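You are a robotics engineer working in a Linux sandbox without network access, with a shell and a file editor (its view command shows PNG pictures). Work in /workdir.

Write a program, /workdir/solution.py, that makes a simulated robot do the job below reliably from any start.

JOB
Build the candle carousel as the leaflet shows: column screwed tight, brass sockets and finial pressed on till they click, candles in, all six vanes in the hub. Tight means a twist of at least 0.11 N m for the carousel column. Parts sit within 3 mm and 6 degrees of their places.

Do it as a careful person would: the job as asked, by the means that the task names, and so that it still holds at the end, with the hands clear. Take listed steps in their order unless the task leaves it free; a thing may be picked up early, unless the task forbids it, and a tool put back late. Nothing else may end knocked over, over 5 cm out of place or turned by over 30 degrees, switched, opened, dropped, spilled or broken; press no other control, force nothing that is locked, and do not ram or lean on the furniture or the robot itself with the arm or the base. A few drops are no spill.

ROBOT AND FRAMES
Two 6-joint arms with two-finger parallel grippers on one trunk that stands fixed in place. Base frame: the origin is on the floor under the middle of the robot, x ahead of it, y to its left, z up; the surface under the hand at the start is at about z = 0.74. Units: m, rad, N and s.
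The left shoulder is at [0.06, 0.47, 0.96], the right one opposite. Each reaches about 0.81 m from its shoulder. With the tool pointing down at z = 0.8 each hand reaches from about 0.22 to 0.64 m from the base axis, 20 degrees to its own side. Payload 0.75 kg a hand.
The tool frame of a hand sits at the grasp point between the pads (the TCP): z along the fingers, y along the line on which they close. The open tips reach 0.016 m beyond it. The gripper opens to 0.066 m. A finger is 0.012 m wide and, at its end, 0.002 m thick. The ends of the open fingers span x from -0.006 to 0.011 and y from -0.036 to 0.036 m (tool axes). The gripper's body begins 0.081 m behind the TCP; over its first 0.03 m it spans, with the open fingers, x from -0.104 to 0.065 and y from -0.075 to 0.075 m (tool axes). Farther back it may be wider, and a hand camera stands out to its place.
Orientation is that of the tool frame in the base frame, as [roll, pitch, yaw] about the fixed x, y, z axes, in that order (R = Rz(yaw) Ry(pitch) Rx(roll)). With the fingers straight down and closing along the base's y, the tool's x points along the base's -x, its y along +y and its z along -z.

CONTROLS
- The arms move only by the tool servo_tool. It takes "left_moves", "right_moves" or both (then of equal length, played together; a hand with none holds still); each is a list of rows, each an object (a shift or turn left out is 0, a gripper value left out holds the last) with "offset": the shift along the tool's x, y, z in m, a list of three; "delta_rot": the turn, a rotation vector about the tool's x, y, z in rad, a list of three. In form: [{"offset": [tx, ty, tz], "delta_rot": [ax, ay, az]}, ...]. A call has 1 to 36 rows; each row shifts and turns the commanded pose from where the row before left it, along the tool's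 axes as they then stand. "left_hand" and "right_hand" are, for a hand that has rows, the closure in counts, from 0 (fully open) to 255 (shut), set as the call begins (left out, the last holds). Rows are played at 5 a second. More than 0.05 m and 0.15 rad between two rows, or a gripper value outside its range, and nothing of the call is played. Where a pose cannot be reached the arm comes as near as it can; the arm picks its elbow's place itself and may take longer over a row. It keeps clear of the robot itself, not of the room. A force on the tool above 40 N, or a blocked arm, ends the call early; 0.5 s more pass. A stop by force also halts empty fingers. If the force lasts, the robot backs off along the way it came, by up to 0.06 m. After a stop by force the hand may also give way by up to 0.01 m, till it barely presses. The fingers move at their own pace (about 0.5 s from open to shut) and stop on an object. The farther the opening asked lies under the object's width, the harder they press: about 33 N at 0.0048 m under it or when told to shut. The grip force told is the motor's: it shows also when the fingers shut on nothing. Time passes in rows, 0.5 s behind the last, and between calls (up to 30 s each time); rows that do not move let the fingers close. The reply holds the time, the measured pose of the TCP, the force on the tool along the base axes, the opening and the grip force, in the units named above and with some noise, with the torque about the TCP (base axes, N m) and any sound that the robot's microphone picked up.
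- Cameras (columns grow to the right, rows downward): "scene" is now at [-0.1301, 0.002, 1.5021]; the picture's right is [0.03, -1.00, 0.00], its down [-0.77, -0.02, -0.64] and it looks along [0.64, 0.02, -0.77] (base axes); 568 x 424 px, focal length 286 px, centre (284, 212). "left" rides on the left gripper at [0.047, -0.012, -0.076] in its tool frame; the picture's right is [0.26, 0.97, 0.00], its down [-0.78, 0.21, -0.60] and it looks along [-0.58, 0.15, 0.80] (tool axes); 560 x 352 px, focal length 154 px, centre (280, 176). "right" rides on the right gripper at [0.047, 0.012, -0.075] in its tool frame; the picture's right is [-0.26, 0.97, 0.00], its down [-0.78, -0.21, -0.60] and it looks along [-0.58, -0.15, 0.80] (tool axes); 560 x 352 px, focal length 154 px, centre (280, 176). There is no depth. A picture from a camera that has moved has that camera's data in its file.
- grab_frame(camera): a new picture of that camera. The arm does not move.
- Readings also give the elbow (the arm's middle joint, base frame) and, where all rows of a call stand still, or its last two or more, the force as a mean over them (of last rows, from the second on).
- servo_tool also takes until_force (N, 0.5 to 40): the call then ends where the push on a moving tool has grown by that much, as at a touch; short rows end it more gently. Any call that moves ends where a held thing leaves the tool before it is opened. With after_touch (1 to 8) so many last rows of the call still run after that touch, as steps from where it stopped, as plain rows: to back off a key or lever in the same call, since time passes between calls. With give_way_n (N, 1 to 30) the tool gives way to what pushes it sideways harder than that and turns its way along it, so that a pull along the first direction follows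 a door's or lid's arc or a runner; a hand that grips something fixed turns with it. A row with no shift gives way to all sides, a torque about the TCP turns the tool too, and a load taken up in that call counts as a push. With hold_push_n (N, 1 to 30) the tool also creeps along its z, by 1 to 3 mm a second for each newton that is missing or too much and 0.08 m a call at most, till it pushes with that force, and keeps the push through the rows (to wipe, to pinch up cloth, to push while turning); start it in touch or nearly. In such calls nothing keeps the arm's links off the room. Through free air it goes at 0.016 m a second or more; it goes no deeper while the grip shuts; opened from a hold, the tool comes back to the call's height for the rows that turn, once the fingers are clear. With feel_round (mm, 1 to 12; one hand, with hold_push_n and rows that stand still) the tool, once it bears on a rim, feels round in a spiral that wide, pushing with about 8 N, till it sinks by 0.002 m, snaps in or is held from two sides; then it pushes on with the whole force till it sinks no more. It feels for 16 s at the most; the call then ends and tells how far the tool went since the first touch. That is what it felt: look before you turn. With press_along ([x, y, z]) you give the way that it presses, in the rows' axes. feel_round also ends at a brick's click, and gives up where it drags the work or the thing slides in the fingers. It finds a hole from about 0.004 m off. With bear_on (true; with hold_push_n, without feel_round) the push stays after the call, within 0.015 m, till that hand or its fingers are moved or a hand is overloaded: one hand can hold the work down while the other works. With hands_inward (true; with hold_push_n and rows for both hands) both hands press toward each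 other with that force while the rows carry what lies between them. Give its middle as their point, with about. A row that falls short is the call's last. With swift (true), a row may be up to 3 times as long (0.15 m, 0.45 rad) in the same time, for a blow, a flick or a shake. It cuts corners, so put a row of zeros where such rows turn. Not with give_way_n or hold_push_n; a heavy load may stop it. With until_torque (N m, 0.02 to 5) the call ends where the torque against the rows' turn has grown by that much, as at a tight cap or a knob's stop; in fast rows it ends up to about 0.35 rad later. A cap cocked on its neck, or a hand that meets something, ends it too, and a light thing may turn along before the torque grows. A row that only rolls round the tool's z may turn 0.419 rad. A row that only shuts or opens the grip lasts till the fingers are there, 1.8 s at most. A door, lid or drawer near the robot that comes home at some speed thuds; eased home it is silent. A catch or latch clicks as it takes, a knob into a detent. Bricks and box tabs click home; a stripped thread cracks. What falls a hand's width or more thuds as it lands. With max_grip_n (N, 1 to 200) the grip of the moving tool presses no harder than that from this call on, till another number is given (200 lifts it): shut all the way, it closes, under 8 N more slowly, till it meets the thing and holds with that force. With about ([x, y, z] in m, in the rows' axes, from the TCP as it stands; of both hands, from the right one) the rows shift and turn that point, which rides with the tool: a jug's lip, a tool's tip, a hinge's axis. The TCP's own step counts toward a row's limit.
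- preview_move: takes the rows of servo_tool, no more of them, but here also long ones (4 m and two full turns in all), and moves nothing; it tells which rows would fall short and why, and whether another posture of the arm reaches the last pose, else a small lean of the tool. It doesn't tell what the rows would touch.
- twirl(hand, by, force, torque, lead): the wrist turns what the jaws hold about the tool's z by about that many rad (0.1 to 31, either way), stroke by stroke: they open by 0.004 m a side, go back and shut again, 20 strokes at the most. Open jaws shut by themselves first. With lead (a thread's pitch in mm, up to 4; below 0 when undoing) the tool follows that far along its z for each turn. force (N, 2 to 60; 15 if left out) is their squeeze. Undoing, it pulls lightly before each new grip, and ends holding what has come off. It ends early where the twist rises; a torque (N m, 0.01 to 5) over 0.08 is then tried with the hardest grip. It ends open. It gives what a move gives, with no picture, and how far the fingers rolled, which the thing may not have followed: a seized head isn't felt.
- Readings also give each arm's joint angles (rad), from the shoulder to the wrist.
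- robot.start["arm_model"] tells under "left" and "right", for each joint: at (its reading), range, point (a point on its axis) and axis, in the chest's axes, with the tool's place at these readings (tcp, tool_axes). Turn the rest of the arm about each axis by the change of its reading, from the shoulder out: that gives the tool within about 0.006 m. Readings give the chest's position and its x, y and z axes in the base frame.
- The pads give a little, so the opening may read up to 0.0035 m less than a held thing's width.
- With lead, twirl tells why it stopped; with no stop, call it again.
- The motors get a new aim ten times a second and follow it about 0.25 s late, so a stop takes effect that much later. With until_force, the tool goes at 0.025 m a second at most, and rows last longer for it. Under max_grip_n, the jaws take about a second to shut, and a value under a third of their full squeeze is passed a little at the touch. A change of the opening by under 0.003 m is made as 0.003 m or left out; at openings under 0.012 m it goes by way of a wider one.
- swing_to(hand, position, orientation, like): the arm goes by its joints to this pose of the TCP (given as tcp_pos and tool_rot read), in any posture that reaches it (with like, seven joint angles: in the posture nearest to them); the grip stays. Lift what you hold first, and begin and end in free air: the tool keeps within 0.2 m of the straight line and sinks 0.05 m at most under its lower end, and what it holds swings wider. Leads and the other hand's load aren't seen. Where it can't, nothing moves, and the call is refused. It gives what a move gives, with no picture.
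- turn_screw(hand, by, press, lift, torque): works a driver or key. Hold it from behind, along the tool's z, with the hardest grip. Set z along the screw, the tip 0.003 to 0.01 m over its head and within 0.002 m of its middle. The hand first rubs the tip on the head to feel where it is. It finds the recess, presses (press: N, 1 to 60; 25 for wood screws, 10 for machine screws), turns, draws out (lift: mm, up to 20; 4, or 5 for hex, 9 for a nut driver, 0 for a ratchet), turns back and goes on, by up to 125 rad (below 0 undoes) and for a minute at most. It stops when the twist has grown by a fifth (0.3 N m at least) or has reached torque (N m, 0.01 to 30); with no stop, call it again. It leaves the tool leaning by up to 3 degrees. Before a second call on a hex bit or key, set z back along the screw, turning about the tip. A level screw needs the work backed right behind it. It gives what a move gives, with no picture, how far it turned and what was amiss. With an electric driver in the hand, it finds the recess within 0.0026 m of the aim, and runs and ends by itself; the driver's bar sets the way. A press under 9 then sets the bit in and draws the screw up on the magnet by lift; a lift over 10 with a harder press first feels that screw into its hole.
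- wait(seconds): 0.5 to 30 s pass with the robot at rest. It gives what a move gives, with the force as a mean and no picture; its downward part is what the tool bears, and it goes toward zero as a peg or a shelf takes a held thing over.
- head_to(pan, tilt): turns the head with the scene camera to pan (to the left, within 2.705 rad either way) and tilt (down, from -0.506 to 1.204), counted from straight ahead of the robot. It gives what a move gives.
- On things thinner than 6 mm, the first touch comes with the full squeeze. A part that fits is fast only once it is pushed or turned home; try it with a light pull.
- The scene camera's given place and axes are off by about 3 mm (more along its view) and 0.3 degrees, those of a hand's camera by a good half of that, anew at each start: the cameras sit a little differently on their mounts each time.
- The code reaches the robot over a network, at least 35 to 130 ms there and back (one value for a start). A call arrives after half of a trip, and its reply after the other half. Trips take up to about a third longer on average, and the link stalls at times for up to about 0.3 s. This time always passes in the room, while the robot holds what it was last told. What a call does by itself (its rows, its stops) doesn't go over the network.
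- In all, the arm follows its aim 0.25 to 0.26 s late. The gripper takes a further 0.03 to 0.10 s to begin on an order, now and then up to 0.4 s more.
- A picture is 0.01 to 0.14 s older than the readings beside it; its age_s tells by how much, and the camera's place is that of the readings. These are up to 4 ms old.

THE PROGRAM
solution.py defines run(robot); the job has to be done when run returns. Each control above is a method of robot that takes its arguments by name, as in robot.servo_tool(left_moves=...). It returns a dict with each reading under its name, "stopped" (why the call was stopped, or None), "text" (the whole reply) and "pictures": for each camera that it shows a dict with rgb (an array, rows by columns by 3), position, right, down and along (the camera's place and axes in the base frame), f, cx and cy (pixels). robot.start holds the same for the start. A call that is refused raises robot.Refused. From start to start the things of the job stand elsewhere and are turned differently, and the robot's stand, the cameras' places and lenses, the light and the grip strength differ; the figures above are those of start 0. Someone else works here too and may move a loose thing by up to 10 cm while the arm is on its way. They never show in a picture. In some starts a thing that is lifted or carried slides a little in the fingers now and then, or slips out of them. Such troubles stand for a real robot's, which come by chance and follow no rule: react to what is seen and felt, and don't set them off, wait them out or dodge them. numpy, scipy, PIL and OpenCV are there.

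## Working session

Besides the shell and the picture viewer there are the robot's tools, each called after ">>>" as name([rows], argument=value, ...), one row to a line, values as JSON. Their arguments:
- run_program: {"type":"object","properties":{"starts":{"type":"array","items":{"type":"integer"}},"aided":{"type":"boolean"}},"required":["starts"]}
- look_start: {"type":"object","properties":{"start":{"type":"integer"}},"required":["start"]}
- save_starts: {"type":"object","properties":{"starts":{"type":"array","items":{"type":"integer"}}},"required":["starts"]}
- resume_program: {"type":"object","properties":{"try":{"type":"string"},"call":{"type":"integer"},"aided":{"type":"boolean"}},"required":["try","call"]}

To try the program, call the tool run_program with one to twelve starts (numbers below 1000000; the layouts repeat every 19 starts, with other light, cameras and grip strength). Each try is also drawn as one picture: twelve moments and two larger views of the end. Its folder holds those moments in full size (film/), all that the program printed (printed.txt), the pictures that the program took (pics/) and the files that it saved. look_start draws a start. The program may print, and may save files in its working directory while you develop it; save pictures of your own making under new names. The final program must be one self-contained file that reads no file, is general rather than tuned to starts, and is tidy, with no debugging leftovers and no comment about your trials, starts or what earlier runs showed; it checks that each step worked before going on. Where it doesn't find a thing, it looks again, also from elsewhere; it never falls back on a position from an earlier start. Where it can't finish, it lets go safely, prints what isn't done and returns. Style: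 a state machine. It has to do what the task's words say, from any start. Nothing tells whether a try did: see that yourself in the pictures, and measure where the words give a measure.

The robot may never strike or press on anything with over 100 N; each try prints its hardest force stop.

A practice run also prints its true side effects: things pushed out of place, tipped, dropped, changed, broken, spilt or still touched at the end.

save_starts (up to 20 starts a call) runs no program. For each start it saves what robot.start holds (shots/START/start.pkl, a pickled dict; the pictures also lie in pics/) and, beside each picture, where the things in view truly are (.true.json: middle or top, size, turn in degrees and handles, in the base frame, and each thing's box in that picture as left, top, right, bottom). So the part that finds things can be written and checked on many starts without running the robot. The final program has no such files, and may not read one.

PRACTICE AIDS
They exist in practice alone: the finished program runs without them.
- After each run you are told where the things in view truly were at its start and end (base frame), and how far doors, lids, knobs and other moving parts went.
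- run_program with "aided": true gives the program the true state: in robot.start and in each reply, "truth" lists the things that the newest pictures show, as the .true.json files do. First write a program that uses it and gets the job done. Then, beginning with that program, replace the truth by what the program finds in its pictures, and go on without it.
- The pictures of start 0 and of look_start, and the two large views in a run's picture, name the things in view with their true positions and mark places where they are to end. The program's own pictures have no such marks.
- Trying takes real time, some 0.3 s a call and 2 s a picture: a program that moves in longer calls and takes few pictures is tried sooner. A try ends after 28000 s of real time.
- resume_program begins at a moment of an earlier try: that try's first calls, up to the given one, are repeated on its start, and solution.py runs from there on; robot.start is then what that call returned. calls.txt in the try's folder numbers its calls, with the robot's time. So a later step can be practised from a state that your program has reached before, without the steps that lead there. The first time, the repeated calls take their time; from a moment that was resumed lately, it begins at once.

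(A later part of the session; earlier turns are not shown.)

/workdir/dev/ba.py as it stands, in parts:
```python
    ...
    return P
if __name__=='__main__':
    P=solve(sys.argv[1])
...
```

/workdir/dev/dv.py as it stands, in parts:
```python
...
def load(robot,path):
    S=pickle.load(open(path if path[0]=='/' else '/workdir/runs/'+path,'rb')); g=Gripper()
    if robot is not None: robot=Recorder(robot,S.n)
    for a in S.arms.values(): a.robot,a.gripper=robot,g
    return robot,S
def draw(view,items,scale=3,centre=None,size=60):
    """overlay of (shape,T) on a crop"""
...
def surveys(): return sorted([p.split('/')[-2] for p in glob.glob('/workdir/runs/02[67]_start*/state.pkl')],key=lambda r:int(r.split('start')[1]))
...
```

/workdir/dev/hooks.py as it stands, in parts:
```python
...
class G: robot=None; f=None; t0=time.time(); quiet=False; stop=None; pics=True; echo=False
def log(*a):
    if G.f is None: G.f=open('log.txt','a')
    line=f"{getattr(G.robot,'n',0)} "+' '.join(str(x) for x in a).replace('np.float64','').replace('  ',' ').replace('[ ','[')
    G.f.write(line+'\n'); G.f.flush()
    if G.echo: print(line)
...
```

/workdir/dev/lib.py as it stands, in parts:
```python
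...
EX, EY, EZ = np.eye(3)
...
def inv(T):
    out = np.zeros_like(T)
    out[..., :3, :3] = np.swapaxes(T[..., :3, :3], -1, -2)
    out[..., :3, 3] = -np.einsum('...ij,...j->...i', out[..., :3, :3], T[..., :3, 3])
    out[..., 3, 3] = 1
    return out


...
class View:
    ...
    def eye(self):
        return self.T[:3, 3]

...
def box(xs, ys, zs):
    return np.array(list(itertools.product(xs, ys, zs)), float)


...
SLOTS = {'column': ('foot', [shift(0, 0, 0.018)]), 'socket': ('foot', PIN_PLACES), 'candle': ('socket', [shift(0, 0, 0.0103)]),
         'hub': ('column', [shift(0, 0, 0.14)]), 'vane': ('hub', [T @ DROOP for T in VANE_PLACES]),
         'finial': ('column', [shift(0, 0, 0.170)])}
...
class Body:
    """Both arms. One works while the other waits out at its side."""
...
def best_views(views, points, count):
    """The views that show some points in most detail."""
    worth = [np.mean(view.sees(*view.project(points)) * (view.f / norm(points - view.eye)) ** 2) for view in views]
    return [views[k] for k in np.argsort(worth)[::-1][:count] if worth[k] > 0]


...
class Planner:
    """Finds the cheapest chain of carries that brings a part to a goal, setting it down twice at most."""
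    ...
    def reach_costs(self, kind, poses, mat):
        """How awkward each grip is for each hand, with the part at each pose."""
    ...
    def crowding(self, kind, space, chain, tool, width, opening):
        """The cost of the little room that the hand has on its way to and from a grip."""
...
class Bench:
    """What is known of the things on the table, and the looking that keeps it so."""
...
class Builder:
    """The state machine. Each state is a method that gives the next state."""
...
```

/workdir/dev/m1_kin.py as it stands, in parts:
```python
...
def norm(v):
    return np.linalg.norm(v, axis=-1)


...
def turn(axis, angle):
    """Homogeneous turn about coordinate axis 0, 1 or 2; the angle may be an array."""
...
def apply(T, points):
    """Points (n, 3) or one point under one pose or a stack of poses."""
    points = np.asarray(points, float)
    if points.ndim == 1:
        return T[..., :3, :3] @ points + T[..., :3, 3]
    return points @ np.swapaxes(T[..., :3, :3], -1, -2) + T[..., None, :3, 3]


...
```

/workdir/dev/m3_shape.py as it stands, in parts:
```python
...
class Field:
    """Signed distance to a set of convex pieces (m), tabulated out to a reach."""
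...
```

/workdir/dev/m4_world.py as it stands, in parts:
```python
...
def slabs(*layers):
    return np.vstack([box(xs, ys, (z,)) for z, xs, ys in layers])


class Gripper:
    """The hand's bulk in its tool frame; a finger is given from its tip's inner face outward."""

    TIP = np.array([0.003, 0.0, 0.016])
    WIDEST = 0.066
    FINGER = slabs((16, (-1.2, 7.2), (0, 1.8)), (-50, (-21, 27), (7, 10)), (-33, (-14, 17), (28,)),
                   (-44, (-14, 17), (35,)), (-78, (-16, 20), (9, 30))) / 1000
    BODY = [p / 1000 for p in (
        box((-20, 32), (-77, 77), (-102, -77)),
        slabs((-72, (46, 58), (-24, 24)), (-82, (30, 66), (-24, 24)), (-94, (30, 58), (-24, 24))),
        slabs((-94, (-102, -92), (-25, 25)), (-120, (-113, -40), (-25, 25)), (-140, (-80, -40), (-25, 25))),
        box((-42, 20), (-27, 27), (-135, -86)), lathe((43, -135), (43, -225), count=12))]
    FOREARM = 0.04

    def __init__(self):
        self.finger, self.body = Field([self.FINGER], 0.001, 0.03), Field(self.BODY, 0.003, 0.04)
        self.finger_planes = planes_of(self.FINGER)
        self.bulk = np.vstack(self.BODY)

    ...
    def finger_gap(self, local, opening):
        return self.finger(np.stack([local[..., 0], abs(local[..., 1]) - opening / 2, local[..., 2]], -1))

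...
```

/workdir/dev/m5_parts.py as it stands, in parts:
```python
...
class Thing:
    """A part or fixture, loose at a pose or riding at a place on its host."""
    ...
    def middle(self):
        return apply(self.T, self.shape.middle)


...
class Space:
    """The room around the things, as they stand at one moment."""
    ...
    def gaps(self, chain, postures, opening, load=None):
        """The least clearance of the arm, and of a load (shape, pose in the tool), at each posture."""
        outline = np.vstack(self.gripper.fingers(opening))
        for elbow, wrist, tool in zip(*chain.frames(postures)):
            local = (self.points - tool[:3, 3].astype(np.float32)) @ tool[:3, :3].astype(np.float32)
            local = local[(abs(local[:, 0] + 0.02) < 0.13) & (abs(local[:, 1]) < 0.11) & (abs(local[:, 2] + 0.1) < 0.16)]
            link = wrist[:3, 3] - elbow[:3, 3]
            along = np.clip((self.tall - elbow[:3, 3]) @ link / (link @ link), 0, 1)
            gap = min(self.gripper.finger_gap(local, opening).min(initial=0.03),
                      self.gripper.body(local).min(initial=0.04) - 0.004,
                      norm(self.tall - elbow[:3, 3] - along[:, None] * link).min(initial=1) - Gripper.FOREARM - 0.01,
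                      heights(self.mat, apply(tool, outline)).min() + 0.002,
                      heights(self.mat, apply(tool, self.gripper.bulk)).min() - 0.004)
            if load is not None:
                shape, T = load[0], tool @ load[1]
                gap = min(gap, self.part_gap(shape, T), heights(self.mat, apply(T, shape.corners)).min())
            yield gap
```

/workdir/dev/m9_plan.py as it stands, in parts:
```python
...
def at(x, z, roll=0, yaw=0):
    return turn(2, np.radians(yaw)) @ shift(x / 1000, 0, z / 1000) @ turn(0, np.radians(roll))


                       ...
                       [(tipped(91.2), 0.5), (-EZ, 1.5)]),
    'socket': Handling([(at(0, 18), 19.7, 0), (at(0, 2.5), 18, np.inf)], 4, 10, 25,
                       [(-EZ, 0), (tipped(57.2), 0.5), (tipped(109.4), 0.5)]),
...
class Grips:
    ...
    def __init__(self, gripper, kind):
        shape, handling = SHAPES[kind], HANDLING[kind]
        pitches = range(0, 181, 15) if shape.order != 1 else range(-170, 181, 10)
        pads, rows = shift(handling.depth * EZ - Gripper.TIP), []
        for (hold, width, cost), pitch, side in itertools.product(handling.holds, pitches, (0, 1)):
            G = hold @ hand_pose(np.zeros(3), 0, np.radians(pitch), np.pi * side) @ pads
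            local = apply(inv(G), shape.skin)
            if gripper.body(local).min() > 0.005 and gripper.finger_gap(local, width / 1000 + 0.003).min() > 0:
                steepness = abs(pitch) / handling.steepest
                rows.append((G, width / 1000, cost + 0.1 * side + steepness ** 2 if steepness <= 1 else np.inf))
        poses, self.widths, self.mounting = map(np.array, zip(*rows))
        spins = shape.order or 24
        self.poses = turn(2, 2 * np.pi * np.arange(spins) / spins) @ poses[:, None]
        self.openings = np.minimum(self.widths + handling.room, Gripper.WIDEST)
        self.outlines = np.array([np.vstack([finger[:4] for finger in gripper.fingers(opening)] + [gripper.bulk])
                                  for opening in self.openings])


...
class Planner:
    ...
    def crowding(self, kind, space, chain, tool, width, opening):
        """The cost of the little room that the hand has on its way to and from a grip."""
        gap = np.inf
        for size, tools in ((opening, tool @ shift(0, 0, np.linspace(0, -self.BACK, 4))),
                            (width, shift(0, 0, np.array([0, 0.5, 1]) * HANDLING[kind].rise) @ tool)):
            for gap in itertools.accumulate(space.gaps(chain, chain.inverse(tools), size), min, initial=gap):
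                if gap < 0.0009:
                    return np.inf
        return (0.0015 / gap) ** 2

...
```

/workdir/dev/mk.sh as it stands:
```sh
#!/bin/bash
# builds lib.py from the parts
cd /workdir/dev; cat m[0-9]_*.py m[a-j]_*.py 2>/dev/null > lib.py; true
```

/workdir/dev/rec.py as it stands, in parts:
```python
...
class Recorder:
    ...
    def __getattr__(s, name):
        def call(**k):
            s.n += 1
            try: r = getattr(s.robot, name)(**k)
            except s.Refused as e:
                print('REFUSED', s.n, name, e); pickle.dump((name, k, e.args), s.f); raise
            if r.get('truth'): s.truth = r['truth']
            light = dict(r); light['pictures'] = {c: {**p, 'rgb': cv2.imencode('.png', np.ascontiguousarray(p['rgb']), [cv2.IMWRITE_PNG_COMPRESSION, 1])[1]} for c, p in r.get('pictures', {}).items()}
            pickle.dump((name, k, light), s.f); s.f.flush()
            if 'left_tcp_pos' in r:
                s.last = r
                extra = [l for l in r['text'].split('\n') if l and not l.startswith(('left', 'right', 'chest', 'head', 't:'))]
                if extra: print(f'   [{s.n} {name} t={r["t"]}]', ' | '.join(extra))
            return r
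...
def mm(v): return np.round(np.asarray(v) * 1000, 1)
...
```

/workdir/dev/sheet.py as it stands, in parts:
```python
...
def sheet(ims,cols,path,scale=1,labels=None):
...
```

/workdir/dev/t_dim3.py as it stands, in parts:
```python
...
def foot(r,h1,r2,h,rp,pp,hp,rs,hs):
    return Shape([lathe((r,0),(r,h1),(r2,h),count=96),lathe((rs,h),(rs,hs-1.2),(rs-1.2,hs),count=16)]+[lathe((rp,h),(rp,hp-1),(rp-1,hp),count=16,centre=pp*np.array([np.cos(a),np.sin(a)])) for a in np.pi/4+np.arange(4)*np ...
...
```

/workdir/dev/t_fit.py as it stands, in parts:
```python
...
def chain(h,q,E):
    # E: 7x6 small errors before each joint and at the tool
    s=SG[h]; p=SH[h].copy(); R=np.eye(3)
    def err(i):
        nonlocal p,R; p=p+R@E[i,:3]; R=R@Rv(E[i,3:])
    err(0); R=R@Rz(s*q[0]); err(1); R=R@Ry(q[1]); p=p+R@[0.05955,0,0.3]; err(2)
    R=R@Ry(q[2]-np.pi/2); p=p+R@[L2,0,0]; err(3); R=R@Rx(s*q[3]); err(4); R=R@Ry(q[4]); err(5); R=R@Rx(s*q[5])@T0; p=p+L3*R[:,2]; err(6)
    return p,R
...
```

```bash
cd /workdir/dev; cat t_plan.py; echo ------; cat t_det1.py; echo -----; cat t_det0.py | head -60; ls -la data
```

```text
from dv import load,surveys
from hooks import *
class R: n=0; Refused=KeyError
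G.robot=R; G.pics=False; G.f=open('/dev/null','w')
for run in (surveys()[int(sys.argv[1])::int(sys.argv[2])] if len(sys.argv[1])<3 else sys.argv[1:]):
    _,S=load(None,f'/workdir/dev/data/S_{run}.pkl'); B=Builder.__new__(Builder); B.rng=np.random.default_rng(0); B.body=Body.__new__(Body); b=B.body; b.arms=S.arms; b.rig=S.rig; b.gripper=Gripper(); b.busy=None
    B.bench=be=Bench(b,B.rng); B.planner=Planner(b.rig,b.gripper,B.rng); B.model=None; B.sited=False; B.tight=True; B.part=B.slot=B.leg=None; B.ghost=[]; B.cleared=[]; B.attempts=collections.Counter()
    be.mat=mat=Thing('mat',S.mat); be.foot.place=S.foot; be.fixtures=[Thing('racks',np.eye(4),mat),Thing('other kit',np.eye(4),mat),Thing('trunk',np.eye(4)),Thing('leaflet',pickle.load(open(f'data/L_{run}.pkl','rb')))]
    be.loose=[Thing(k,T) for k,T,s in pickle.load(open(f'data/D_{run}.pkl','rb'))]
    st=B.choose; o=[]; t0=time.time(); G.echo=len(sys.argv[1])>2
    try:
      for n in range(150):
        if st==B.approach:
            leg,p=B.leg,B.part; c=B.planner.steps[2]; stp=B.planner.steps[0]; hard=max(c[s] for s in stp[:2])
            o.append(f"{p.kind[:2]}{'^' if B.ghost else '' if leg.final else '>'}{leg.hand[0].upper()}"+(f'{hard:.1f}' if hard>1.5 else ''))
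            if leg.final and p is not be.foot: be.loose.remove(p); be.built.append(B.slot)
            else: p.place=leg.target; B.sited|=p is be.foot
            st=B.choose
        elif st==B.inspect: break
        else: st=st()
    except Trouble as e: o.append(f'TROUBLE {e}')
    T=B.model[0].T; print(run[4:],f'{time.time()-t0:.0f}s',mm(apply(inv(mat.T),T[:3,3])[:2]),round(min(norm((T[:3,3]-a.chain.shoulder)[:2]) for a in b.arms.values()),2),len(o),*o,flush=True)
if len(sys.argv[1])>2:
    P=B.planner; p=B.part; T=p.T@turn(2,np.arctan2(p.T[2,1],p.T[2,0])) if not p.shape.order else p.T; c=P.reach_costs(p.kind,np.array([T,B.slot.T]),mat.T); g=P.grips[p.kind]; sp=be.space(p)
    print(p.kind,mm(apply(inv(mat.T),p.middle)),'finite',np.isfinite(c).sum((2,3)).tolist())
    for i,X in enumerate((T,B.slot.T)):
        for k in (0,1):
            o=[]
            for cl in range(len(g.poses)):
                best=min([c[i,k,cl,s]+P.crowding(p.kind,sp,P.chains[k],X@g.poses[cl,s],g.widths[cl],g.openings[cl]) for s in np.flatnonzero(np.isfinite(c[i,k,cl]))],default=np.nan)
                if best==best: o.append(f'{cl}:{best:.1f}')
            print(i,k,*o)
------
from dv import *
NAME={'column':'column','vane':'vane','socket':'socket','hub':'hub','foot':'foot','candle':'chime','finial':'finial'}
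for run in (surveys()[int(sys.argv[1])::int(sys.argv[2])] if len(sys.argv[1])<3 else sys.argv[1:]):
    _,S=load(None,f'/workdir/dev/data/S_{run}.pkl'); V=S.V; mat=Thing('mat',S.mat); pal=Palette(); t0=time.time(); pal.balance(V,mat); rng=np.random.default_rng(0)
    c=mat.T[:3,3]; se=Search(pal,V[1:],mat,[Thing('racks',np.eye(4),mat),Thing('foot',S.foot),Thing('other kit',np.eye(4),mat),Thing('leaflet',pickle.load(open(f'/workdir/dev/data/L_{run}.pkl','rb')))],c+[-.24,-.6,-.009],c+[.29,.58,.039],rng)
    tr=true_things(run); ft=[t for t in tr if 'foot' in t['name']][0]; off=S.foot[:3,3]-[*ft['centre'][:2],.751]
    out=[]; line=[]
    for kinds in (['hub'],['candle']*4,['vane']*6,['column'],['socket']*4+['finial']):
        F=se.find(kinds,[(kinds[0],mat.T@T) for T in RACK_PLACES.get(kinds[0],[])])
        line.append('\n  '+kinds[0]+f''+(' MISSING' if len(F)<len(kinds) else ''))
        for f in F:
            sh=SHAPES[f.kind]; m=apply(f.T,sh.middle)-off; ts=[t for t in tr if NAME[f.kind] in t['name']]; t=min(ts,key=lambda t:norm(m-t['centre'])) if ts else None
            e=norm(m-t['centre'])*1000 if t else 99; tilt=deg(angle_between(f.T[:3,2],EZ))
            line.append(f"{f.worth*100:.0f}"+('' if e<6 and abs(tilt-t['tilt'])<5 else f"[e{e:.0f} t{tilt:.0f}/{t['tilt']}]" if e<25 else f"[{f.kind[0]}{tilt:.0f}]"))
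            out.append((f.kind,f.T,f.score))
    pickle.dump(out,open(f'/tmp/D_{run}.pkl','wb')); print(run,round(time.time()-t0),'s',' '.join(line).replace('\n',' |'))
-----
from dv import *
ims=[]
for run in sys.argv[1:]:
    _,S=load(None,f'/tmp/S_{run}.pkl'); V=S.V; mat=Thing('mat',S.mat); pal=Palette(); t0=time.time(); pal.balance(V,mat); print(pal.cast,time.time()-t0)
    for v in V: pal.materials(v)
    print(time.time()-t0); c=mat.T[:3,3]
    vol=Volume(pal,V[1:],c+[-.23,-.48,-.009],c+[.29,.56,.033],.003); print(time.time()-t0,vol.table.shape)
    col=np.array([[0,60,0],[255,150,50],[120,60,255],[255,0,0],[255,255,0],[255,255,255]],float)
    for k in (2,6): ims.append((vol.table[::-1,::-1,k]@col).clip(0,255).astype(np.uint8))
sheet(ims,2,'/workdir/v/a.png',2.3)
total 267372
drwxr-xr-x 2 agent agent     4096 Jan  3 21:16 .
drwxr-xr-x 5 agent agent     4096 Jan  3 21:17 ..
-rw-r--r-- 1 agent agent     3281 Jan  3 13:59 D_026_start1.pkl
-rw-r--r-- 1 agent agent     3281 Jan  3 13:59 D_026_start18.pkl
-rw-r--r-- 1 agent agent     3281 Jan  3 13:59 D_026_start3.pkl
-rw-r--r-- 1 agent agent     3281 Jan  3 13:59 D_026_start4.pkl
-rw-r--r-- 1 agent agent     3281 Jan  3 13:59 D_026_start7.pkl
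-rw-r--r-- 1 agent agent     3281 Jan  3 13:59 D_026_start9.pkl
-rw-r--r-- 1 agent agent     3281 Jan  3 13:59 D_027_start0.pkl
-rw-r--r-- 1 agent agent     3281 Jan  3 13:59 D_027_start10.pkl
-rw-r--r-- 1 agent agent     3281 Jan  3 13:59 D_027_start12.pkl
-rw-r--r-- 1 agent agent     3281 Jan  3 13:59 D_027_start13.pkl
-rw-r--r-- 1 agent agent     3281 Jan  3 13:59 D_027_start2.pkl
-rw-r--r-- 1 agent agent     3281 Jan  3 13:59 D_027_start5.pkl
-rw-r--r-- 1 agent agent     3281 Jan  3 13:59 D_027_start8.pkl
-rw-r--r-- 1 agent agent      278 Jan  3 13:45 L_026_start1.pkl
-rw-r--r-- 1 agent agent      278 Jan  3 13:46 L_026_start18.pkl
-rw-r--r-- 1 agent agent      278 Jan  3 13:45 L_026_start3.pkl
-rw-r--r-- 1 agent agent      278 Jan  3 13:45 L_026_start4.pkl
-rw-r--r-- 1 agent agent      278 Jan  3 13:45 L_026_start7.pkl
-rw-r--r-- 1 agent agent      278 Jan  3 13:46 L_026_start9.pkl
-rw-r--r-- 1 agent agent      278 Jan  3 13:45 L_027_start0.pkl
-rw-r--r-- 1 agent agent      278 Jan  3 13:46 L_027_start10.pkl
-rw-r--r-- 1 agent agent      278 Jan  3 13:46 L_027_start12.pkl
-rw-r--r-- 1 agent agent      278 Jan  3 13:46 L_027_start13.pkl
-rw-r--r-- 1 agent agent      278 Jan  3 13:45 L_027_start2.pkl
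-rw-r--r-- 1 agent agent      278 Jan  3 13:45 L_027_start5.pkl
-rw-r--r-- 1 agent agent      278 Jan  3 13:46 L_027_start8.pkl
-rw-r--r-- 1 agent agent 21050419 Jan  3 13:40 S_026_start1.pkl
-rw-r--r-- 1 agent agent 21051613 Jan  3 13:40 S_026_start18.pkl
-rw-r--r-- 1 agent agent 21048237 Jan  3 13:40 S_026_start3.pkl
-rw-r--r-- 1 agent agent 21051405 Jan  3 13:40 S_026_start4.pkl
-rw-r--r-- 1 agent agent 21048074 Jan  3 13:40 S_026_start7.pkl
-rw-r--r-- 1 agent agent 21047616 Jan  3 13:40 S_026_start9.pkl
-rw-r--r-- 1 agent agent 21050602 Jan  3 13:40 S_027_start0.pkl
-rw-r--r-- 1 agent agent 21049638 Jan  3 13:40 S_027_start10.pkl
-rw-r--r-- 1 agent agent 21051152 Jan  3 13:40 S_027_start12.pkl
-rw-r--r-- 1 agent agent 21049562 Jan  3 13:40 S_027_start13.pkl
-rw-r--r-- 1 agent agent 21050003 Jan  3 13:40 S_027_start2.pkl
-rw-r--r-- 1 agent agent 21048508 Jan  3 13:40 S_027_start5.pkl
-rw-r--r-- 1 agent agent 21048714 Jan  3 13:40 S_027_start8.pkl
```

```bash
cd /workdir
for r in runs/03[0-4]_*; do grep -h -E "peck|press|check socket" $r/log.txt | awk -v r=$r '/peck/{b=""} {b=b"\n"$0} /check socket/{if($0~/snap/) print r b; b=""}'; done | cut -c1-130 | head -90
```

```text
runs/031_start8
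350 check socket 0.59 195 d[-0.7 3.4 0.6] r[5.  1.9 -0. ] snap TRUE d[3.4 5.5 2.4] tilt 1
runs/032_start2
687 check socket 0.68 190 d[0.2 -0.9 -0.4] r[-1.9 -2.1 0. ] snap TRUE d[40.9 25.2 0.2] tilt 0
runs/032_start2
759 check socket 0.62 173 d[0.5 0.6 0.2] r[4.3 -1.1 -0. ] snap TRUE d[-6.3 1.9 0.8] tilt 6
runs/032_start3
622 check socket 0.7 174 d[0.7 -1.2 0. ] r[-4.4 -1.3 0. ] snap TRUE d[-9.2 -1.9 0.8] tilt 4grep: runs/030_start8/log.txt: No such file or directory
```

```bash
cd /workdir; for r in runs/031_start8 runs/032_start2 runs/032_start3 runs/032_start5; do echo $r; grep -h -E "peck|press|check socket|reseat [0-9]" $r/log.txt | grep -B8 -E "check socket.*snap" | cut -c1-120; done | head -80
```

```text
runs/031_start8
331 check socket 0.59 178 d[-0.2 1.1 1.8] r[-6.7 0.7 0. ] TRUE d[4.4 6.5 3.4] tilt 9
338 reseat 18.9 0.5177097998355692 TRUE d[5.4 5.5 3.4] tilt 5
339 press 5 [-1. -0.3 0.9] [3.96 -2.93 1.06] 
340 press 10 [-1. -0.2 0.8] [-0.4  0.04 2.88] 
341 press 15 [-1.9 0.1 -1.8] [-0.04 -0.06 5.45] 
342 press 20 [-2.1 0.1 -2.5] [2.15 -2.62 11.69] 
343 press 25 [-2. -0. -3.9] [-2.94 0.62 16.13] snap
346 == check socket 52s
350 check socket 0.59 195 d[-0.7 3.4 0.6] r[5.  1.9 -0. ] snap TRUE d[3.4 5.5 2.4] tilt 1
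runs/032_start2
611 press 10 [-2.8 -2. -3. ] [4.76 3.55 15.39] 
675 peck [0. 0.] [1.1 -0.3 5.3] tool [-1. -0.5 -0. ]
676 press 5 [0.8 -0.2 4.7] [0.09 1.03 4.95] 
677 press 10 [1.1 -0.2 3.9] [1.71 2.87 8.97] 
678 press 15 [0.9 -0.4 2.6] [2.98 3.93 13.23] 
679 press 20 [0.7 -0.5 1.7] [2.99 3.89 17.41] 
680 press 25 [0.3 -0.8 -1.1] [4.76 6.23 18.24] snap
683 == check socket 1499s
687 check socket 0.68 190 d[0.2 -0.9 -0.4] r[-1.9 -2.1 0. ] snap TRUE d[40.9 25.2 0.2] tilt 0
748 peck [0. 0.] [-0.1 0.3 1.7] tool [-0.3 0.1 -0. ]
749 press 5 [0.3 0.5 1.5] [-3.36 -3.3  6.91] 
750 press 10 [0.1 0.3 0.5] [-3.92 -3.67 12.43] 
751 press 15 [0.1 0.2 -0.6] [-0.58 -0.94 16.51] 
752 press 20 [-0.1 0.3 -3.1] [0.41 -0.26 19.04] snap
755 == check socket 1638s
759 check socket 0.62 173 d[0.5 0.6 0.2] r[4.3 -1.1 -0. ] snap TRUE d[-6.3 1.9 0.8] tilt 6
runs/032_start3
575 check socket 0.6 187 d[-0.4 -1.2 0.4] r[-0.8 2. -0. ] TRUE d[20.8 47.7 0. ] tilt 0
610 peck [0. 0.] [1.2 0.6 5. ] tool [-1. -0.9 -0. ]
611 press 5 [1.1 0.6 4.9] [0.28 0.6 7.35] 
612 press 10 [1. 0.6 4.4] [0.17 0.6 10.4 ] 
613 press 15 [0.7 0.7 3.3] [4.48 4.08 14.65] 
614 press 20 [0.6 0.3 1.7] [4.83 4.96 17.33] 
615 press 25 [0.5 -0.  0.7] [5.11 3.53 21.5 ] snap
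618 == check socket 1481s
622 check socket 0.7 174 d[0.7 -1.2 0. ] r[-4.4 -1.3 0. ] snap TRUE d[-9.2 -1.9 0.8] tilt 4
runs/032_start5
```

```bash
cd /workdir; grep -B9 -A3 -E "shut.*width 2[78]" runs/032_start8/log.txt | cut -c1-200 | head -50; cat runs/032_start2/printed.txt | cut -c1-200 | head -30; tail -32 runs/032_start2/log.txt | cut -c1-220
```

```text
267 stroke 3 108.1 24.5 [-0.9 -3.1] [0.06 0.07 0.06 0.05 0.04 0.07 0.06 0.04 0.06]
292 stroke 4 104.8 23.4 [2.1 -2. ] [0.04 0.04 0.03 0.03 0.02 0.08 0.16 0.41 0.39]
295 == choose column 741s
295 plan socket 3.8 w19.7 L30@[10 -161]t0(0.3) L30@[72 90]t0(0.3) L0@[72 90]t0(0.0) L0(0.4)
295 == approach socket 742s
301 refit socket [(1.44), (1.44)] d[-0.7 -0.1 -0.6] r[-0.1 -0.3 0. ]
301 plan socket 2.8 w19.7 L30@[ 9 -161]t0(-0.7) L30@[74 84]t0(0.3) L0@[74 84]t0(0.0) L0(0.4)
301 == grasp socket 749s
305 close 0.63 0.62 d[0.1 -0.1 0.1] r[-0.2 -0.3 -0. ]
310 shut [-0.6 0.6 0.9] width 28.3 19.7
310 == recover socket 759s
313 == choose socket 763s
313 plan socket 3.8 w19.7 L30@[ 9 -161]t0(0.3) L30@[76 91]t0(0.3) L0@[76 91]t0(0.0) L0(0.4)
313 == approach socket 763s
319 refit socket [(1.48), (1.49)] d[-0. -0.7 0.1] r[-0.1 -0.3 0. ]
319 plan socket 2.9 w19.7 L31@[ 9 -162]t1(-0.7) L30@[-54 160]t0(0.3) L0@[-54 160]t0(0.0) L0(0.4)
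319 == grasp socket 769s
323 close 0.65 0.6 d[0.2 -0.1 0.1] r[-0.2 -0.6 0. ]
327 shut [-0.5 -0.1 0.8] width 28.3 19.7
327 == recover socket 778s
330 == choose socket 783s
330 plan socket 3.8 w19.7 L31@[ 9 -162]t1(0.3) L30@[73 95]t0(0.3) L0@[73 95]t0(0.0) L0(0.4)
reseat: no room to press the socket
recover: a pose is out of reach
recover: a pose is out of reach
mount: stopped in row 4 (right hand): the force on the tool passed its limit at 51 N (the readings are from after the stop); the commanded pose is now the measured one
Not done: candle, candle, candle, candle, hub, vane, vane, vane, vane, vane, vane, finial
calls 1130 2327s cpu 126s
1105   [1105 servo_tool t=1802.7] stops so far: 1, the hardest at 51 N
1106 held 0.68 58 d[-0.1 0. -0. ] r[-0.1 -0.1 -0. ] w 11.7
1107   [1107 servo_tool t=1804.1] stops so far: 1, the hardest at 51 N
1108   [1108 servo_tool t=1805.3] stops so far: 1, the hardest at 51 N
1109   [1109 servo_tool t=1806.5] stops so far: 1, the hardest at 51 N
1110   [1110 servo_tool t=1807.6] stops so far: 1, the hardest at 51 N
1110 down [-1.5 0.3 -0.1]
1111   [1111 servo_tool t=1808.6] stops so far: 1, the hardest at 51 N
1112   [1112 servo_tool t=1811.0] stops so far: 1, the hardest at 51 N
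1113   [1113 servo_tool t=1812.6] stops so far: 1, the hardest at 51 N
1113 == choose candle 2305s
1113 plan candle 0.2 w13.0 R0@[96 -233]t0(0.0) R0(0.2)
1113 == approach candle 2305s
1114   [1114 servo_tool t=1815.0] stops so far: 1, the hardest at 51 N
1116   [1116 servo_tool t=1818.1] stops so far: 1, the hardest at 51 N
1118   [1118 servo_tool t=1819.8] stops so far: 1, the hardest at 51 N
1119 refit candle [(1.52)] d[-0.5 0.5 -0.5] r[0.1 -0.3 -0. ]
1119 plan candle -0.8 w13.0 R0@[95 -233]t0(-1.0) R0(0.2)
1119 == grasp candle 2310s
1120   [1120 servo_tool t=1821.6] stops so far: 1, the hardest at 51 N
1121   [1121 servo_tool t=1822.9] stops so far: 1, the hardest at 51 N
1122   [1122 servo_tool t=1824.3] stops so far: 1, the hardest at 51 N
1123 close 0.68 0.77 d[0.1 0.1 0.1] r[-0. -0.2 -0. ]
1124   [1124 servo_tool t=1825.6] stops so far: 1, the hardest at 51 N
1125   [1125 servo_tool t=1826.7] stops so far: 1, the hardest at 51 N
1126   [1126 servo_tool t=1827.9] stops so far: 1, the hardest at 51 N
1127   [1127 servo_tool t=1830.5] stops so far: 1, the hardest at 51 N
1127 shut [0.5 -1. -0.6] width 12.1 13.0
1128   [1128 servo_tool t=1832.2] stops so far: 1, the hardest at 51 N
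1129 held 0.62 63 d[-0.9 -0.1 -1. ] r[0.1 -0.5 -0. ] w 12.1
1129 == mount candle 2323s
1130   [1130 servo_tool t=1836.8] stops so far: 1, the hardest at 51 N
```

```bash
cd /workdir; grep -v "stops so far: 1, the hardest at 51 N$" runs/032_start2/log.txt | awk '$1>=759' | grep -v -E "^[0-9]+ (press|held|close|refit|== (grasp|approach|choose))" | cut -c1-150 | head -90; grep -n "limit at 51" runs/032_start2/log.txt | cut -c1-80
```

```text
759 check socket 0.62 173 d[0.5 0.6 0.2] r[4.3 -1.1 -0. ] snap TRUE d[-6.3 1.9 0.8] tilt 6
759 plan candle 0.2 w13.0 R0@[-35 -330]t0(0.0) R0(0.2)
765 plan candle -0.8 w13.0 R0@[-34 -329]t0(-1.0) R0(0.2)
774 shut [0.3 -0.2 -0.2] width 12.1 13.0
776 == mount candle 1660s
782 built socket 0.07 250 d[-1.2 -0.9 0.3] r[-0. -0. 0.]
806 built foot 0.58 515 d[0. -0.  0.1] r[0. 0. 0.5]
806 == mount candle 1716s
814 built socket 0.06 247 d[-1.4 0.6 0.5] r[-0. 0. 0.]
836 built foot 0.56 492 d[0. -0.1 0.2] r[0.  0.1 -0.4]
836 == mount candle 1764s
844 built socket 0.06 255 d[-0.1 0.3 0.1] r[-0. -0. 0.]
867 built foot 0.58 544 d[-0.1 -0.  0.4] r[0.1 0. -0. ]
867 == mount candle 1824s
867 == set_down candle 1824s
875 down [-2.1 2.3 0.3]
878 plan candle 0.2 w13.0 R0@[94 -248]t0(0.0) R0(0.2)
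884 plan candle -0.8 w13.0 R0@[94 -247]t0(-1.0) R0(0.2)
892 shut [-0. -0.5 0.8] width 11.7 13.0
894 == mount candle 1869s
900 built socket 0.09 255 d[1.9 1.1 0.5] r[0. -0. -0.]
922 built foot 0.56 462 d[0. -0.  0.2] r[0. -0.  0.9]
922 == mount candle 1923s
930 built socket 0.1 273 d[1.8 1.4 -0.4] r[0. -0. 0.]
952 built foot 0.54 564 d[0.1 0. 0.1] r[0.1 0. -0.5]
952 == mount candle 1986s
960 built socket 0.08 225 d[1.1 1.3 0.5] r[0. -0. -0.]
982 built foot 0.59 569 d[-0.  0.  0.3] r[0.1 -0. -0.3]
982 == mount candle 2041s
982 == set_down candle 2041s
992 down [-0.5 0.9 0.1]
995 plan candle 0.2 w13.0 R0@[82 -256]t0(0.0) R0(0.2)
1001 plan candle -0.8 w13.0 R0@[82 -256]t0(-1.0) R0(0.2)
1010 shut [1. 0.3 0.9] width 11.7 13.0
1012 == mount candle 2090s
1018 built socket 0.06 247 d[0. -1.9 0.2] r[-0. -0. -0.]
1042 built foot 0.55 515 d[-0.  0.  0.1] r[0. -0.  1.9]
1042 == mount candle 2151s
1050 built socket 0.06 261 d[0.1 0.3 0.4] r[0. 0. 0.]
1072 built foot 0.56 507 d[-0. 0. -0.] r[0.1 -0. -1.5]
1072 == mount candle 2216s
1080 built socket 0.06 276 d[0.4 -0.6 0.2] r[-0. -0. -0.]
1102 built foot 0.55 523 d[0. -0.1 0.3] r[0. -0. -0.6]
1102 == mount candle 2278s
1102 == set_down candle 2278s
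1110 down [-1.5 0.3 -0.1]
1113 plan candle 0.2 w13.0 R0@[96 -233]t0(0.0) R0(0.2)
1119 plan candle -0.8 w13.0 R0@[95 -233]t0(-1.0) R0(0.2)
1127 shut [0.5 -1. -0.6] width 12.1 13.0
1129 == mount candle 2323s
199:612   [612 servo_tool t=953.7] stops so far: 1, the hardest at 51 N | stoppe
```

```bash
cd /workdir; for r in runs/028_start8 runs/028_start3 runs/032_*; do echo $r; grep -E "^[0-9]+ (refit|== seek|found)" $r/log.txt | awk '{ if ($2=="refit") { s=$0; sub(/.* d\[/,"",s); sub(/\].*/,"",s); split(s,a," "); if (a[1]*a[1]+a[2]*a[2]>9 || $0~/\(0\./) print } else if ($2!="found") print }' | cut -c1-140; grep -E "^[0-9]+ held" $r/log.txt | awk '{ s=$0; sub(/.* d\[/,"",s); sub(/\].*/,"",s); split(s,a," "); if (a[1]*a[1]+a[3]*a[3]>3 || $3<0.42) print }' | cut -c1-100; done; grep -c held runs/032_*/log.txt
```

```text
runs/028_start8
477 refit socket [(1.44), (1.43)] d[1.7 -3.5 -0.9] r[-0.1 -0.3 -0. ]
432 held 0.33 71 d[-0.6 -0.  0.6] r[-0. -0.3 0. ] w 18.5
460 held 0.34 70 d[-1.1 0.  0.3] r[0. -0.1 -0. ] w 18.5
runs/028_start3
runs/032_start0
runs/032_start10
586 held 0.39 57 d[-1.  0. -1.1] r[0. 0. -0.] w 18.4
876 held 0.48 77 d[-1.7 -0.1 0.5] r[-0. -2.3 0. ] w 11.8
950 held 0.81 80 d[-2. -0.1 -0.5] r[0.1 -0.9 -0. ] w 11.9
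runs/032_start2
213 refit column [(0.64), (1.45)] d[-5.5 -0.6 -0.2] r[0.3 0. 0.1]
776 held 0.51 64 d[2. -0. -0.2] r[-0.  1.1 -0. ] w 12.1
runs/032_start3
422 refit socket [(1.49), (1.49)] d[4.5 -0.3 -1. ] r[-0.2 -0.4 0. ]
480 refit socket [(1.21), (1.22)] d[-0.4 -3. -1.6] r[-0.3 0.2 -0. ]
407 held 0.35 71 d[-0.4 -0. -0.4] r[-0. -0.4 0. ] w 18.8
409 held 0.33 69 d[-1.2 -0.  0.8] r[-0.  0.4 0. ] w 18.8
runs/032_start5
545 refit socket [(1.05), (1.42)] d[-4.1 0.8 -0.6] r[-6.9 -2.1 -11.1]
527 held 0.26 58 d[0.2 -0. -0.2] r[-0. -0.1 -0. ] w 18.2
529 held 0.32 57 d[0. -0. -0.1] r[-0. -0.3 -0. ] w 18.2
runs/032_start8
471 held 0.41 77 d[-1.1 -0.  0. ] r[-0. -0.6 -0. ] w 18.5
runs/032_start0/log.txt:40
runs/032_start10/log.txt:50
runs/032_start2/log.txt:40
runs/032_start3/log.txt:38
runs/032_start5/log.txt:30
runs/032_start8/log.txt:18
```

```bash
cd /workdir/dev; python3 - <<'EOF'
import re
def sub(f,a,b,n=1):
    s=open(f).read(); assert s.count(a)>=1,(f,a); open(f,'w').write(s.replace(a,b) if n==0 else s.replace(a,b,n))
open('ed.py','w').write('''def sub(f,a,b):
    s=open(f).read(); assert s.count(a)==1,(f,s.count(a),a[:70]); open(f,'w').write(s.replace(a,b))
def between(f,a,b,new):
    """replace from the start of a up to (not including) b"""
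    s=open(f).read(); assert s.count(a)==1,(f,s.count(a),a[:70]); i=s.index(a); j=s.index(b,i+len(a)) if b else len(s); open(f,'w').write(s[:i]+new+s[j:])
''')
sub('m4_world.py','''    """The hand's bulk in its tool frame; a finger is given from its tip's inner face outward."""''','''    """The right hand's bulk in its tool frame; a finger is given from its tip's inner face outward."""''')
sub('m4_world.py','''slabs((16, (-1.2, 7.2), (0, 1.8)), (-50, (-21, 27), (7, 10)), (-33, (-14, 17), (28,)),
                   (-44, (-14, 17), (35,)), (-78, (-16, 20), (9, 30))) / 1000''','''slabs((16, (-2.5, 8.5), (0, 1.8)), (-50, (-25, 26), (7, 10)), (-33, (-16, 17), (28,)),
                   (-44, (-21, 17), (35,)), (-58, (-27, 17), (35,)), (-78, (-27, 20), (9, 31))) / 1000''')
sub('m4_world.py','box((-20, 32), (-77, 77), (-102, -77))','box((-26, 24), (-77, 77), (-102, -77))')
sub('m4_world.py','slabs((-72, (46, 58), (-24, 24)), (-82, (30, 66), (-24, 24)), (-94, (30, 58), (-24, 24)))','slabs((-70, (40, 58), (-6, 28)), (-82, (20, 66), (-6, 28)), (-100, (20, 62), (-6, 28)))')
sub('m4_world.py','self.bulk = np.vstack(self.BODY)','self.bulk = np.vstack(self.BODY + [self.BODY[1] * [1, -1, 1]])')
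sub('m5_parts.py','''            link = wrist''','''            local[:, 1] *= chain.side
            hand = np.minimum(self.gripper.finger_gap(local, opening), self.gripper.body(local))
            link = wrist''')
sub('m5_parts.py','''min(self.gripper.finger_gap(local, opening).min(initial=0.03),
                      self.gripper.body(local).min(initial=0.04) - 0.004,''','''min((hand + 0.035 * np.minimum(local[:, 2], 0)).min(initial=0.03),''')
sub('m4_world.py','Field([self.FINGER], 0.001, 0.03)','Field([self.FINGER], 0.001, 0.04)')
sub('m9_plan.py','return (0.0015 / gap) ** 2','return 0.002 / gap - 0.07')
sub('m9_plan.py',"(at(0, 18), 19.7, 0)","(at(0, 20), 19.7, 0)")
sub('m9_plan.py',"if gripper.body(local).min() > 0.005 and","if gripper.body(abs(local) * np.sign(local * [1, 0, 1] + EY)).min() > 0.005 and")
sub('m9_plan.py',"""            local = apply(inv(G), shape.skin)
            if gripper.body(abs(local) * np.sign(local * [1, 0, 1] + EY)).min()""","""            local = apply(inv(G), shape.skin)
            local[:, 1] = abs(local[:, 1])
            if gripper.body(local).min()""")
sub('rec.py',"('left', 'right', 'chest', 'head', 't:')","('left', 'right', 'chest', 'head', 't:', 'stops so')")
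EOF
./mk.sh; (python3 t_plan.py 0 2 > /tmp/p0.txt 2>&1 &  python3 t_plan.py 1 2 > /tmp/p1.txt 2>&1; wait); cat /tmp/p0.txt /tmp/p1.txt
```

```text
start0 38s [-75.  20.] 0.49 26 hu^L va^L foL coR so>R soL so>R soL so>R soL so>R soL ca>R caL caR ca>R caL caR huL vaL vaL vaL vaL vaL vaL TROUBLE no way to take a finial
start2 32s [ -35. -170.] 0.5 28 hu^R so^R foR co>R coL soR soR soR so>R soR caR caR caR caR huR va>L1.9 vaR va>L vaR va>L vaR vaL1.5 va>L vaR va>L vaR fi>R1.9 fiR
start4 19s [-75.  20.] 0.49 23 so^L foL coL1.8 so>L soL soL so>R soL so>R soL caL ca>R caL ca>R caL caR hu>R huL vaL vaL vaL vaL TROUBLE no way to take a vane
start7 35s [ -85. -170.] 0.49 10 co^L so^R fi^R foL coL soR soR so>R soR TROUBLE no way to take a socket
start9 14s [  25. -130.] 0.49 25 foR coR soR soR so>R soR soR caR caR caR caR huR va>L vaR va>L vaR va>L vaR va>L vaR va>L vaR va>L vaR TROUBLE no way to take a finial
start12 37s [ -45. -190.] 0.5 29 so^R so^R fi^R foR co>R coL soR soR so>R so>L soR so>R soR caR caR caR caR huR va>L vaR va>L vaR va>L1.9 vaR2.1 va>L vaR va>L vaR TROUBLE no way to take a vane
start18 15s [-35.  20.] 0.51 22 foL coL soL so>R soL so>R soL so>R soL caR caR ca>R caL caR huR vaL vaL4.6 vaL vaL va>L1.9 vaL2.1 TROUBLE no way to take a vane
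start1 19s [ -85. -160.] 0.41 23 foR coR2.5 soR soR soR so>R soR caR caR caR caR huR va>L vaR va>L vaR va>L vaR va>L vaR va>L vaR TROUBLE no way to take a vane
start3 26s [ -55. -170.] 0.5 28 so^R foR coR1.7 so>R soR soR so>R soR soR caR caR caR caR huR va>L vaR va>L vaR va>L vaR va>L vaR va>L vaR va>L vaR fi>R2.2 fiR
start5 33s [ -85. -190.] 0.47 29 hu^R co^R foR coR so>R soR soR so>L soR1.6 so>R soR caR caR caR caR huR va>L vaR va>L vaR va>L vaR vaL va>L vaR va>L1.9 vaR fi>L fiR
start8 18s [-55.  10.] 0.5 24 foL coR so>L soL so>R1.7 soL so>R soL so>R soL caR caL ca>R caL caR huL vaL vaL vaL vaL vaL vaL fi>R fiL
start10 26s [ -85. -190.] 0.47 23 so^R foL coR2.3 soR soR soR so>R soR caR caR caR caR huR va>L vaR va>L vaR vaL vaL2.0 vaL va>L vaR TROUBLE no way to take a finial
start13 67s [-45.  20.] 0.5 26 co^R so^L foL coL so>R soL soL so>R soL so>R soL caR ca>R caL ca>R caL caR hu>R huL vaL vaL vaL vaL va>L2.0 vaL2.8 TROUBLE no way to take a vane
```

```bash
cd /workdir/dev; cat > t_hard.py <<'EOF'
from dv import load,surveys
from hooks import *
class R: n=0; Refused=KeyError
G.robot=R; G.pics=False; G.f=open('/dev/null','w')
def setup(run):
    _,S=load(None,f'/workdir/dev/data/S_{run}.pkl'); B=Builder.__new__(Builder); B.rng=np.random.default_rng(0); B.body=Body.__new__(Body); b=B.body; b.arms=S.arms; b.rig=S.rig; b.gripper=Gripper(); b.busy=None
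    B.bench=be=Bench(b,B.rng); B.planner=Planner(b.rig,b.gripper,B.rng)
    be.mat=mat=Thing('mat',S.mat); be.foot.place=S.foot; be.fixtures=[Thing('racks',np.eye(4),mat),Thing('other kit',np.eye(4),mat),Thing('trunk',np.eye(4)),Thing('leaflet',pickle.load(open(f'data/L_{run}.pkl','rb')))]
    be.loose=[Thing(k,T) for k,T,s in pickle.load(open(f'data/D_{run}.pkl','rb'))]
    return B,S
if __name__=='__main__':
  ims=[]
  for run in surveys():
    B,S=setup(run); be=B.bench; P=B.planner; mat=be.mat
    for p in be.loose:
        T=p.T@turn(2,np.arctan2(p.T[2,1],p.T[2,0])) if not p.shape.order else p.T; c=P.reach_costs(p.kind,T[None],mat.T)[0]; g=P.grips[p.kind]
        order=list(SLOTS); sp=Space(B.body.gripper,mat,be.fixtures+[o for o in be.loose if order.index(o.kind)>order.index(p.kind)]); ok=[]
        for k,cl,s in sorted(np.argwhere(np.isfinite(c)).tolist(),key=lambda i:c[tuple(i)]):
            if np.isfinite(P.crowding(p.kind,sp,P.chains[k],T@g.poses[cl,s],g.widths[cl],g.openings[cl])): ok.append(c[k,cl,s])
            if len(ok)>3: break
        if len(ok)<=3 and not (p.kind=='vane' and len(ok)>1):
            print(len(ims),run[4:],p.kind,mm(apply(inv(mat.T),p.middle)),'down',(-p.T[2,:3]).round(2),'dist',[round(norm((p.middle-ch.shoulder)[:2]),2) for ch in P.chains],'reach',np.isfinite(c).sum(),'free',np.round(ok,1))
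            v=best_views(S.V,p.middle[None],2)[0]; ims.append(draw(v,[(p.shape,p.T)],2,None,75))
  sheet(ims,4,'/workdir/v/a.png')
EOF
python3 t_hard.py | sed 's/np.float64//g'
```

```text
0 start0 finial [  59.1 -120.8    8.4] down [-1.  -0.1 -0. ] dist [(0.68), (0.69)] reach 3 free [0.6 0.6]Traceback (most recent call last):
  File "/workdir/dev/t_hard.py", line 23, in <module>
    v=best_views(S.V,p.middle[None],2)[0]; ims.append(draw(v,[(p.shape,p.T)],2,None,75))
                                                      ~~~~^^^^^^^^^^^^^^^^^^^^^^^^^^^^^
  File "/workdir/dev/hooks.py", line 22, in draw
    X,px,*_=seen_edges(sh,T,view,[],most=200)
            ~~~~~~~~~~^^^^^^^^^^^^^^^^^^^^^^^
  File "/workdir/dev/lib.py", line 570, in seen_edges
    for other, where in [*others, *view.hiders]:
                                   ^^^^^^^^^^^
AttributeError: 'View' object has no attribute 'hiders'
```

View /workdir/v/a.png

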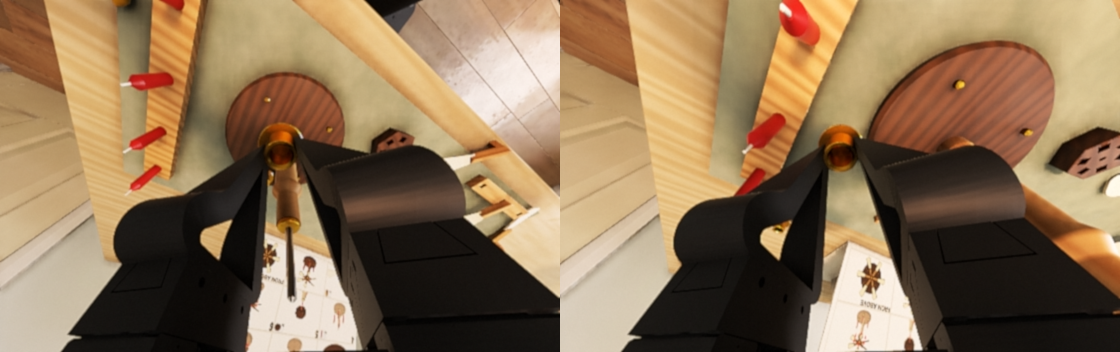

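```bash
cd /workdir/dev; sed -i 's/^class R: n=0; Refused=KeyError/class R: n=0; Refused=KeyError\nView.hiders=[]/' t_hard.py; python3 t_hard.py | sed 's/np.float64//g'
```

```text
0 start0 finial [  59.1 -120.8    8.4] down [-1.  -0.1 -0. ] dist [(0.68), (0.69)] reach 3 free [0.6 0.6]
1 start1 vane [-146.2  120.8    3.4] down [ 0.05  0.3  -0.95] dist [(0.45), (0.62)] reach 6 free []
2 start1 column [ 196.1 -155.1    2.2] down [-0.77 -0.63  0.02] dist [(0.88), (0.65)] reach 5 free [0.3 0.4]
3 start4 vane [ 96.8 351.5   4. ] down [ 0.04  0.29 -0.96] dist [(0.59), (1.16)] reach 0 free []
4 start4 vane [-104.6  391.1    1. ] down [ 0.05  0.48 -0.87] dist [(0.4), (1.11)] reach 12 free []
5 start4 finial [174.2  66.3  -2.7] down [-0.88 -0.47 -0.  ] dist [(0.7), (0.97)] reach 0 free []
6 start5 socket [-190.8   28.9    2.4] down [ 0.73 -0.6   0.33] dist [(0.48), (0.58)] reach 10 free [0.2 0.2]
7 start7 vane [232.2 261.5  -3.5] down [ 0.16  0.47 -0.87] dist [(0.7), (1.02)] reach 0 free []
8 start7 socket [ 170.5 -239.     2.6] down [ 0.84 -0.08 -0.54] dist [(0.91), (0.67)] reach 0 free []
9 start9 finial [ -59.9 -406.2   -3. ] down [-0.96  0.29 -0.  ] dist [(1.0), (0.33)] reach 0 free []
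10 start12 vane [-178.1  306.8   -2.5] down [ 0.14  0.6  -0.79] dist [(0.29), (0.85)] reach 29 free []
11 start12 socket [-189.8 -207.6    2.5] down [-0.83 -0.44  0.33] dist [(0.69), (0.38)] reach 7 free [0.3 1.1]
12 start13 vane [114.7 369.2   2.7] down [ 0.03  0.29 -0.96] dist [(0.56), (1.13)] reach 0 free []
13 start18 vane [-161.1  156.1    1.4] down [ 0.05  0.47 -0.88] dist [(0.32), (0.74)] reach 23 free []
```

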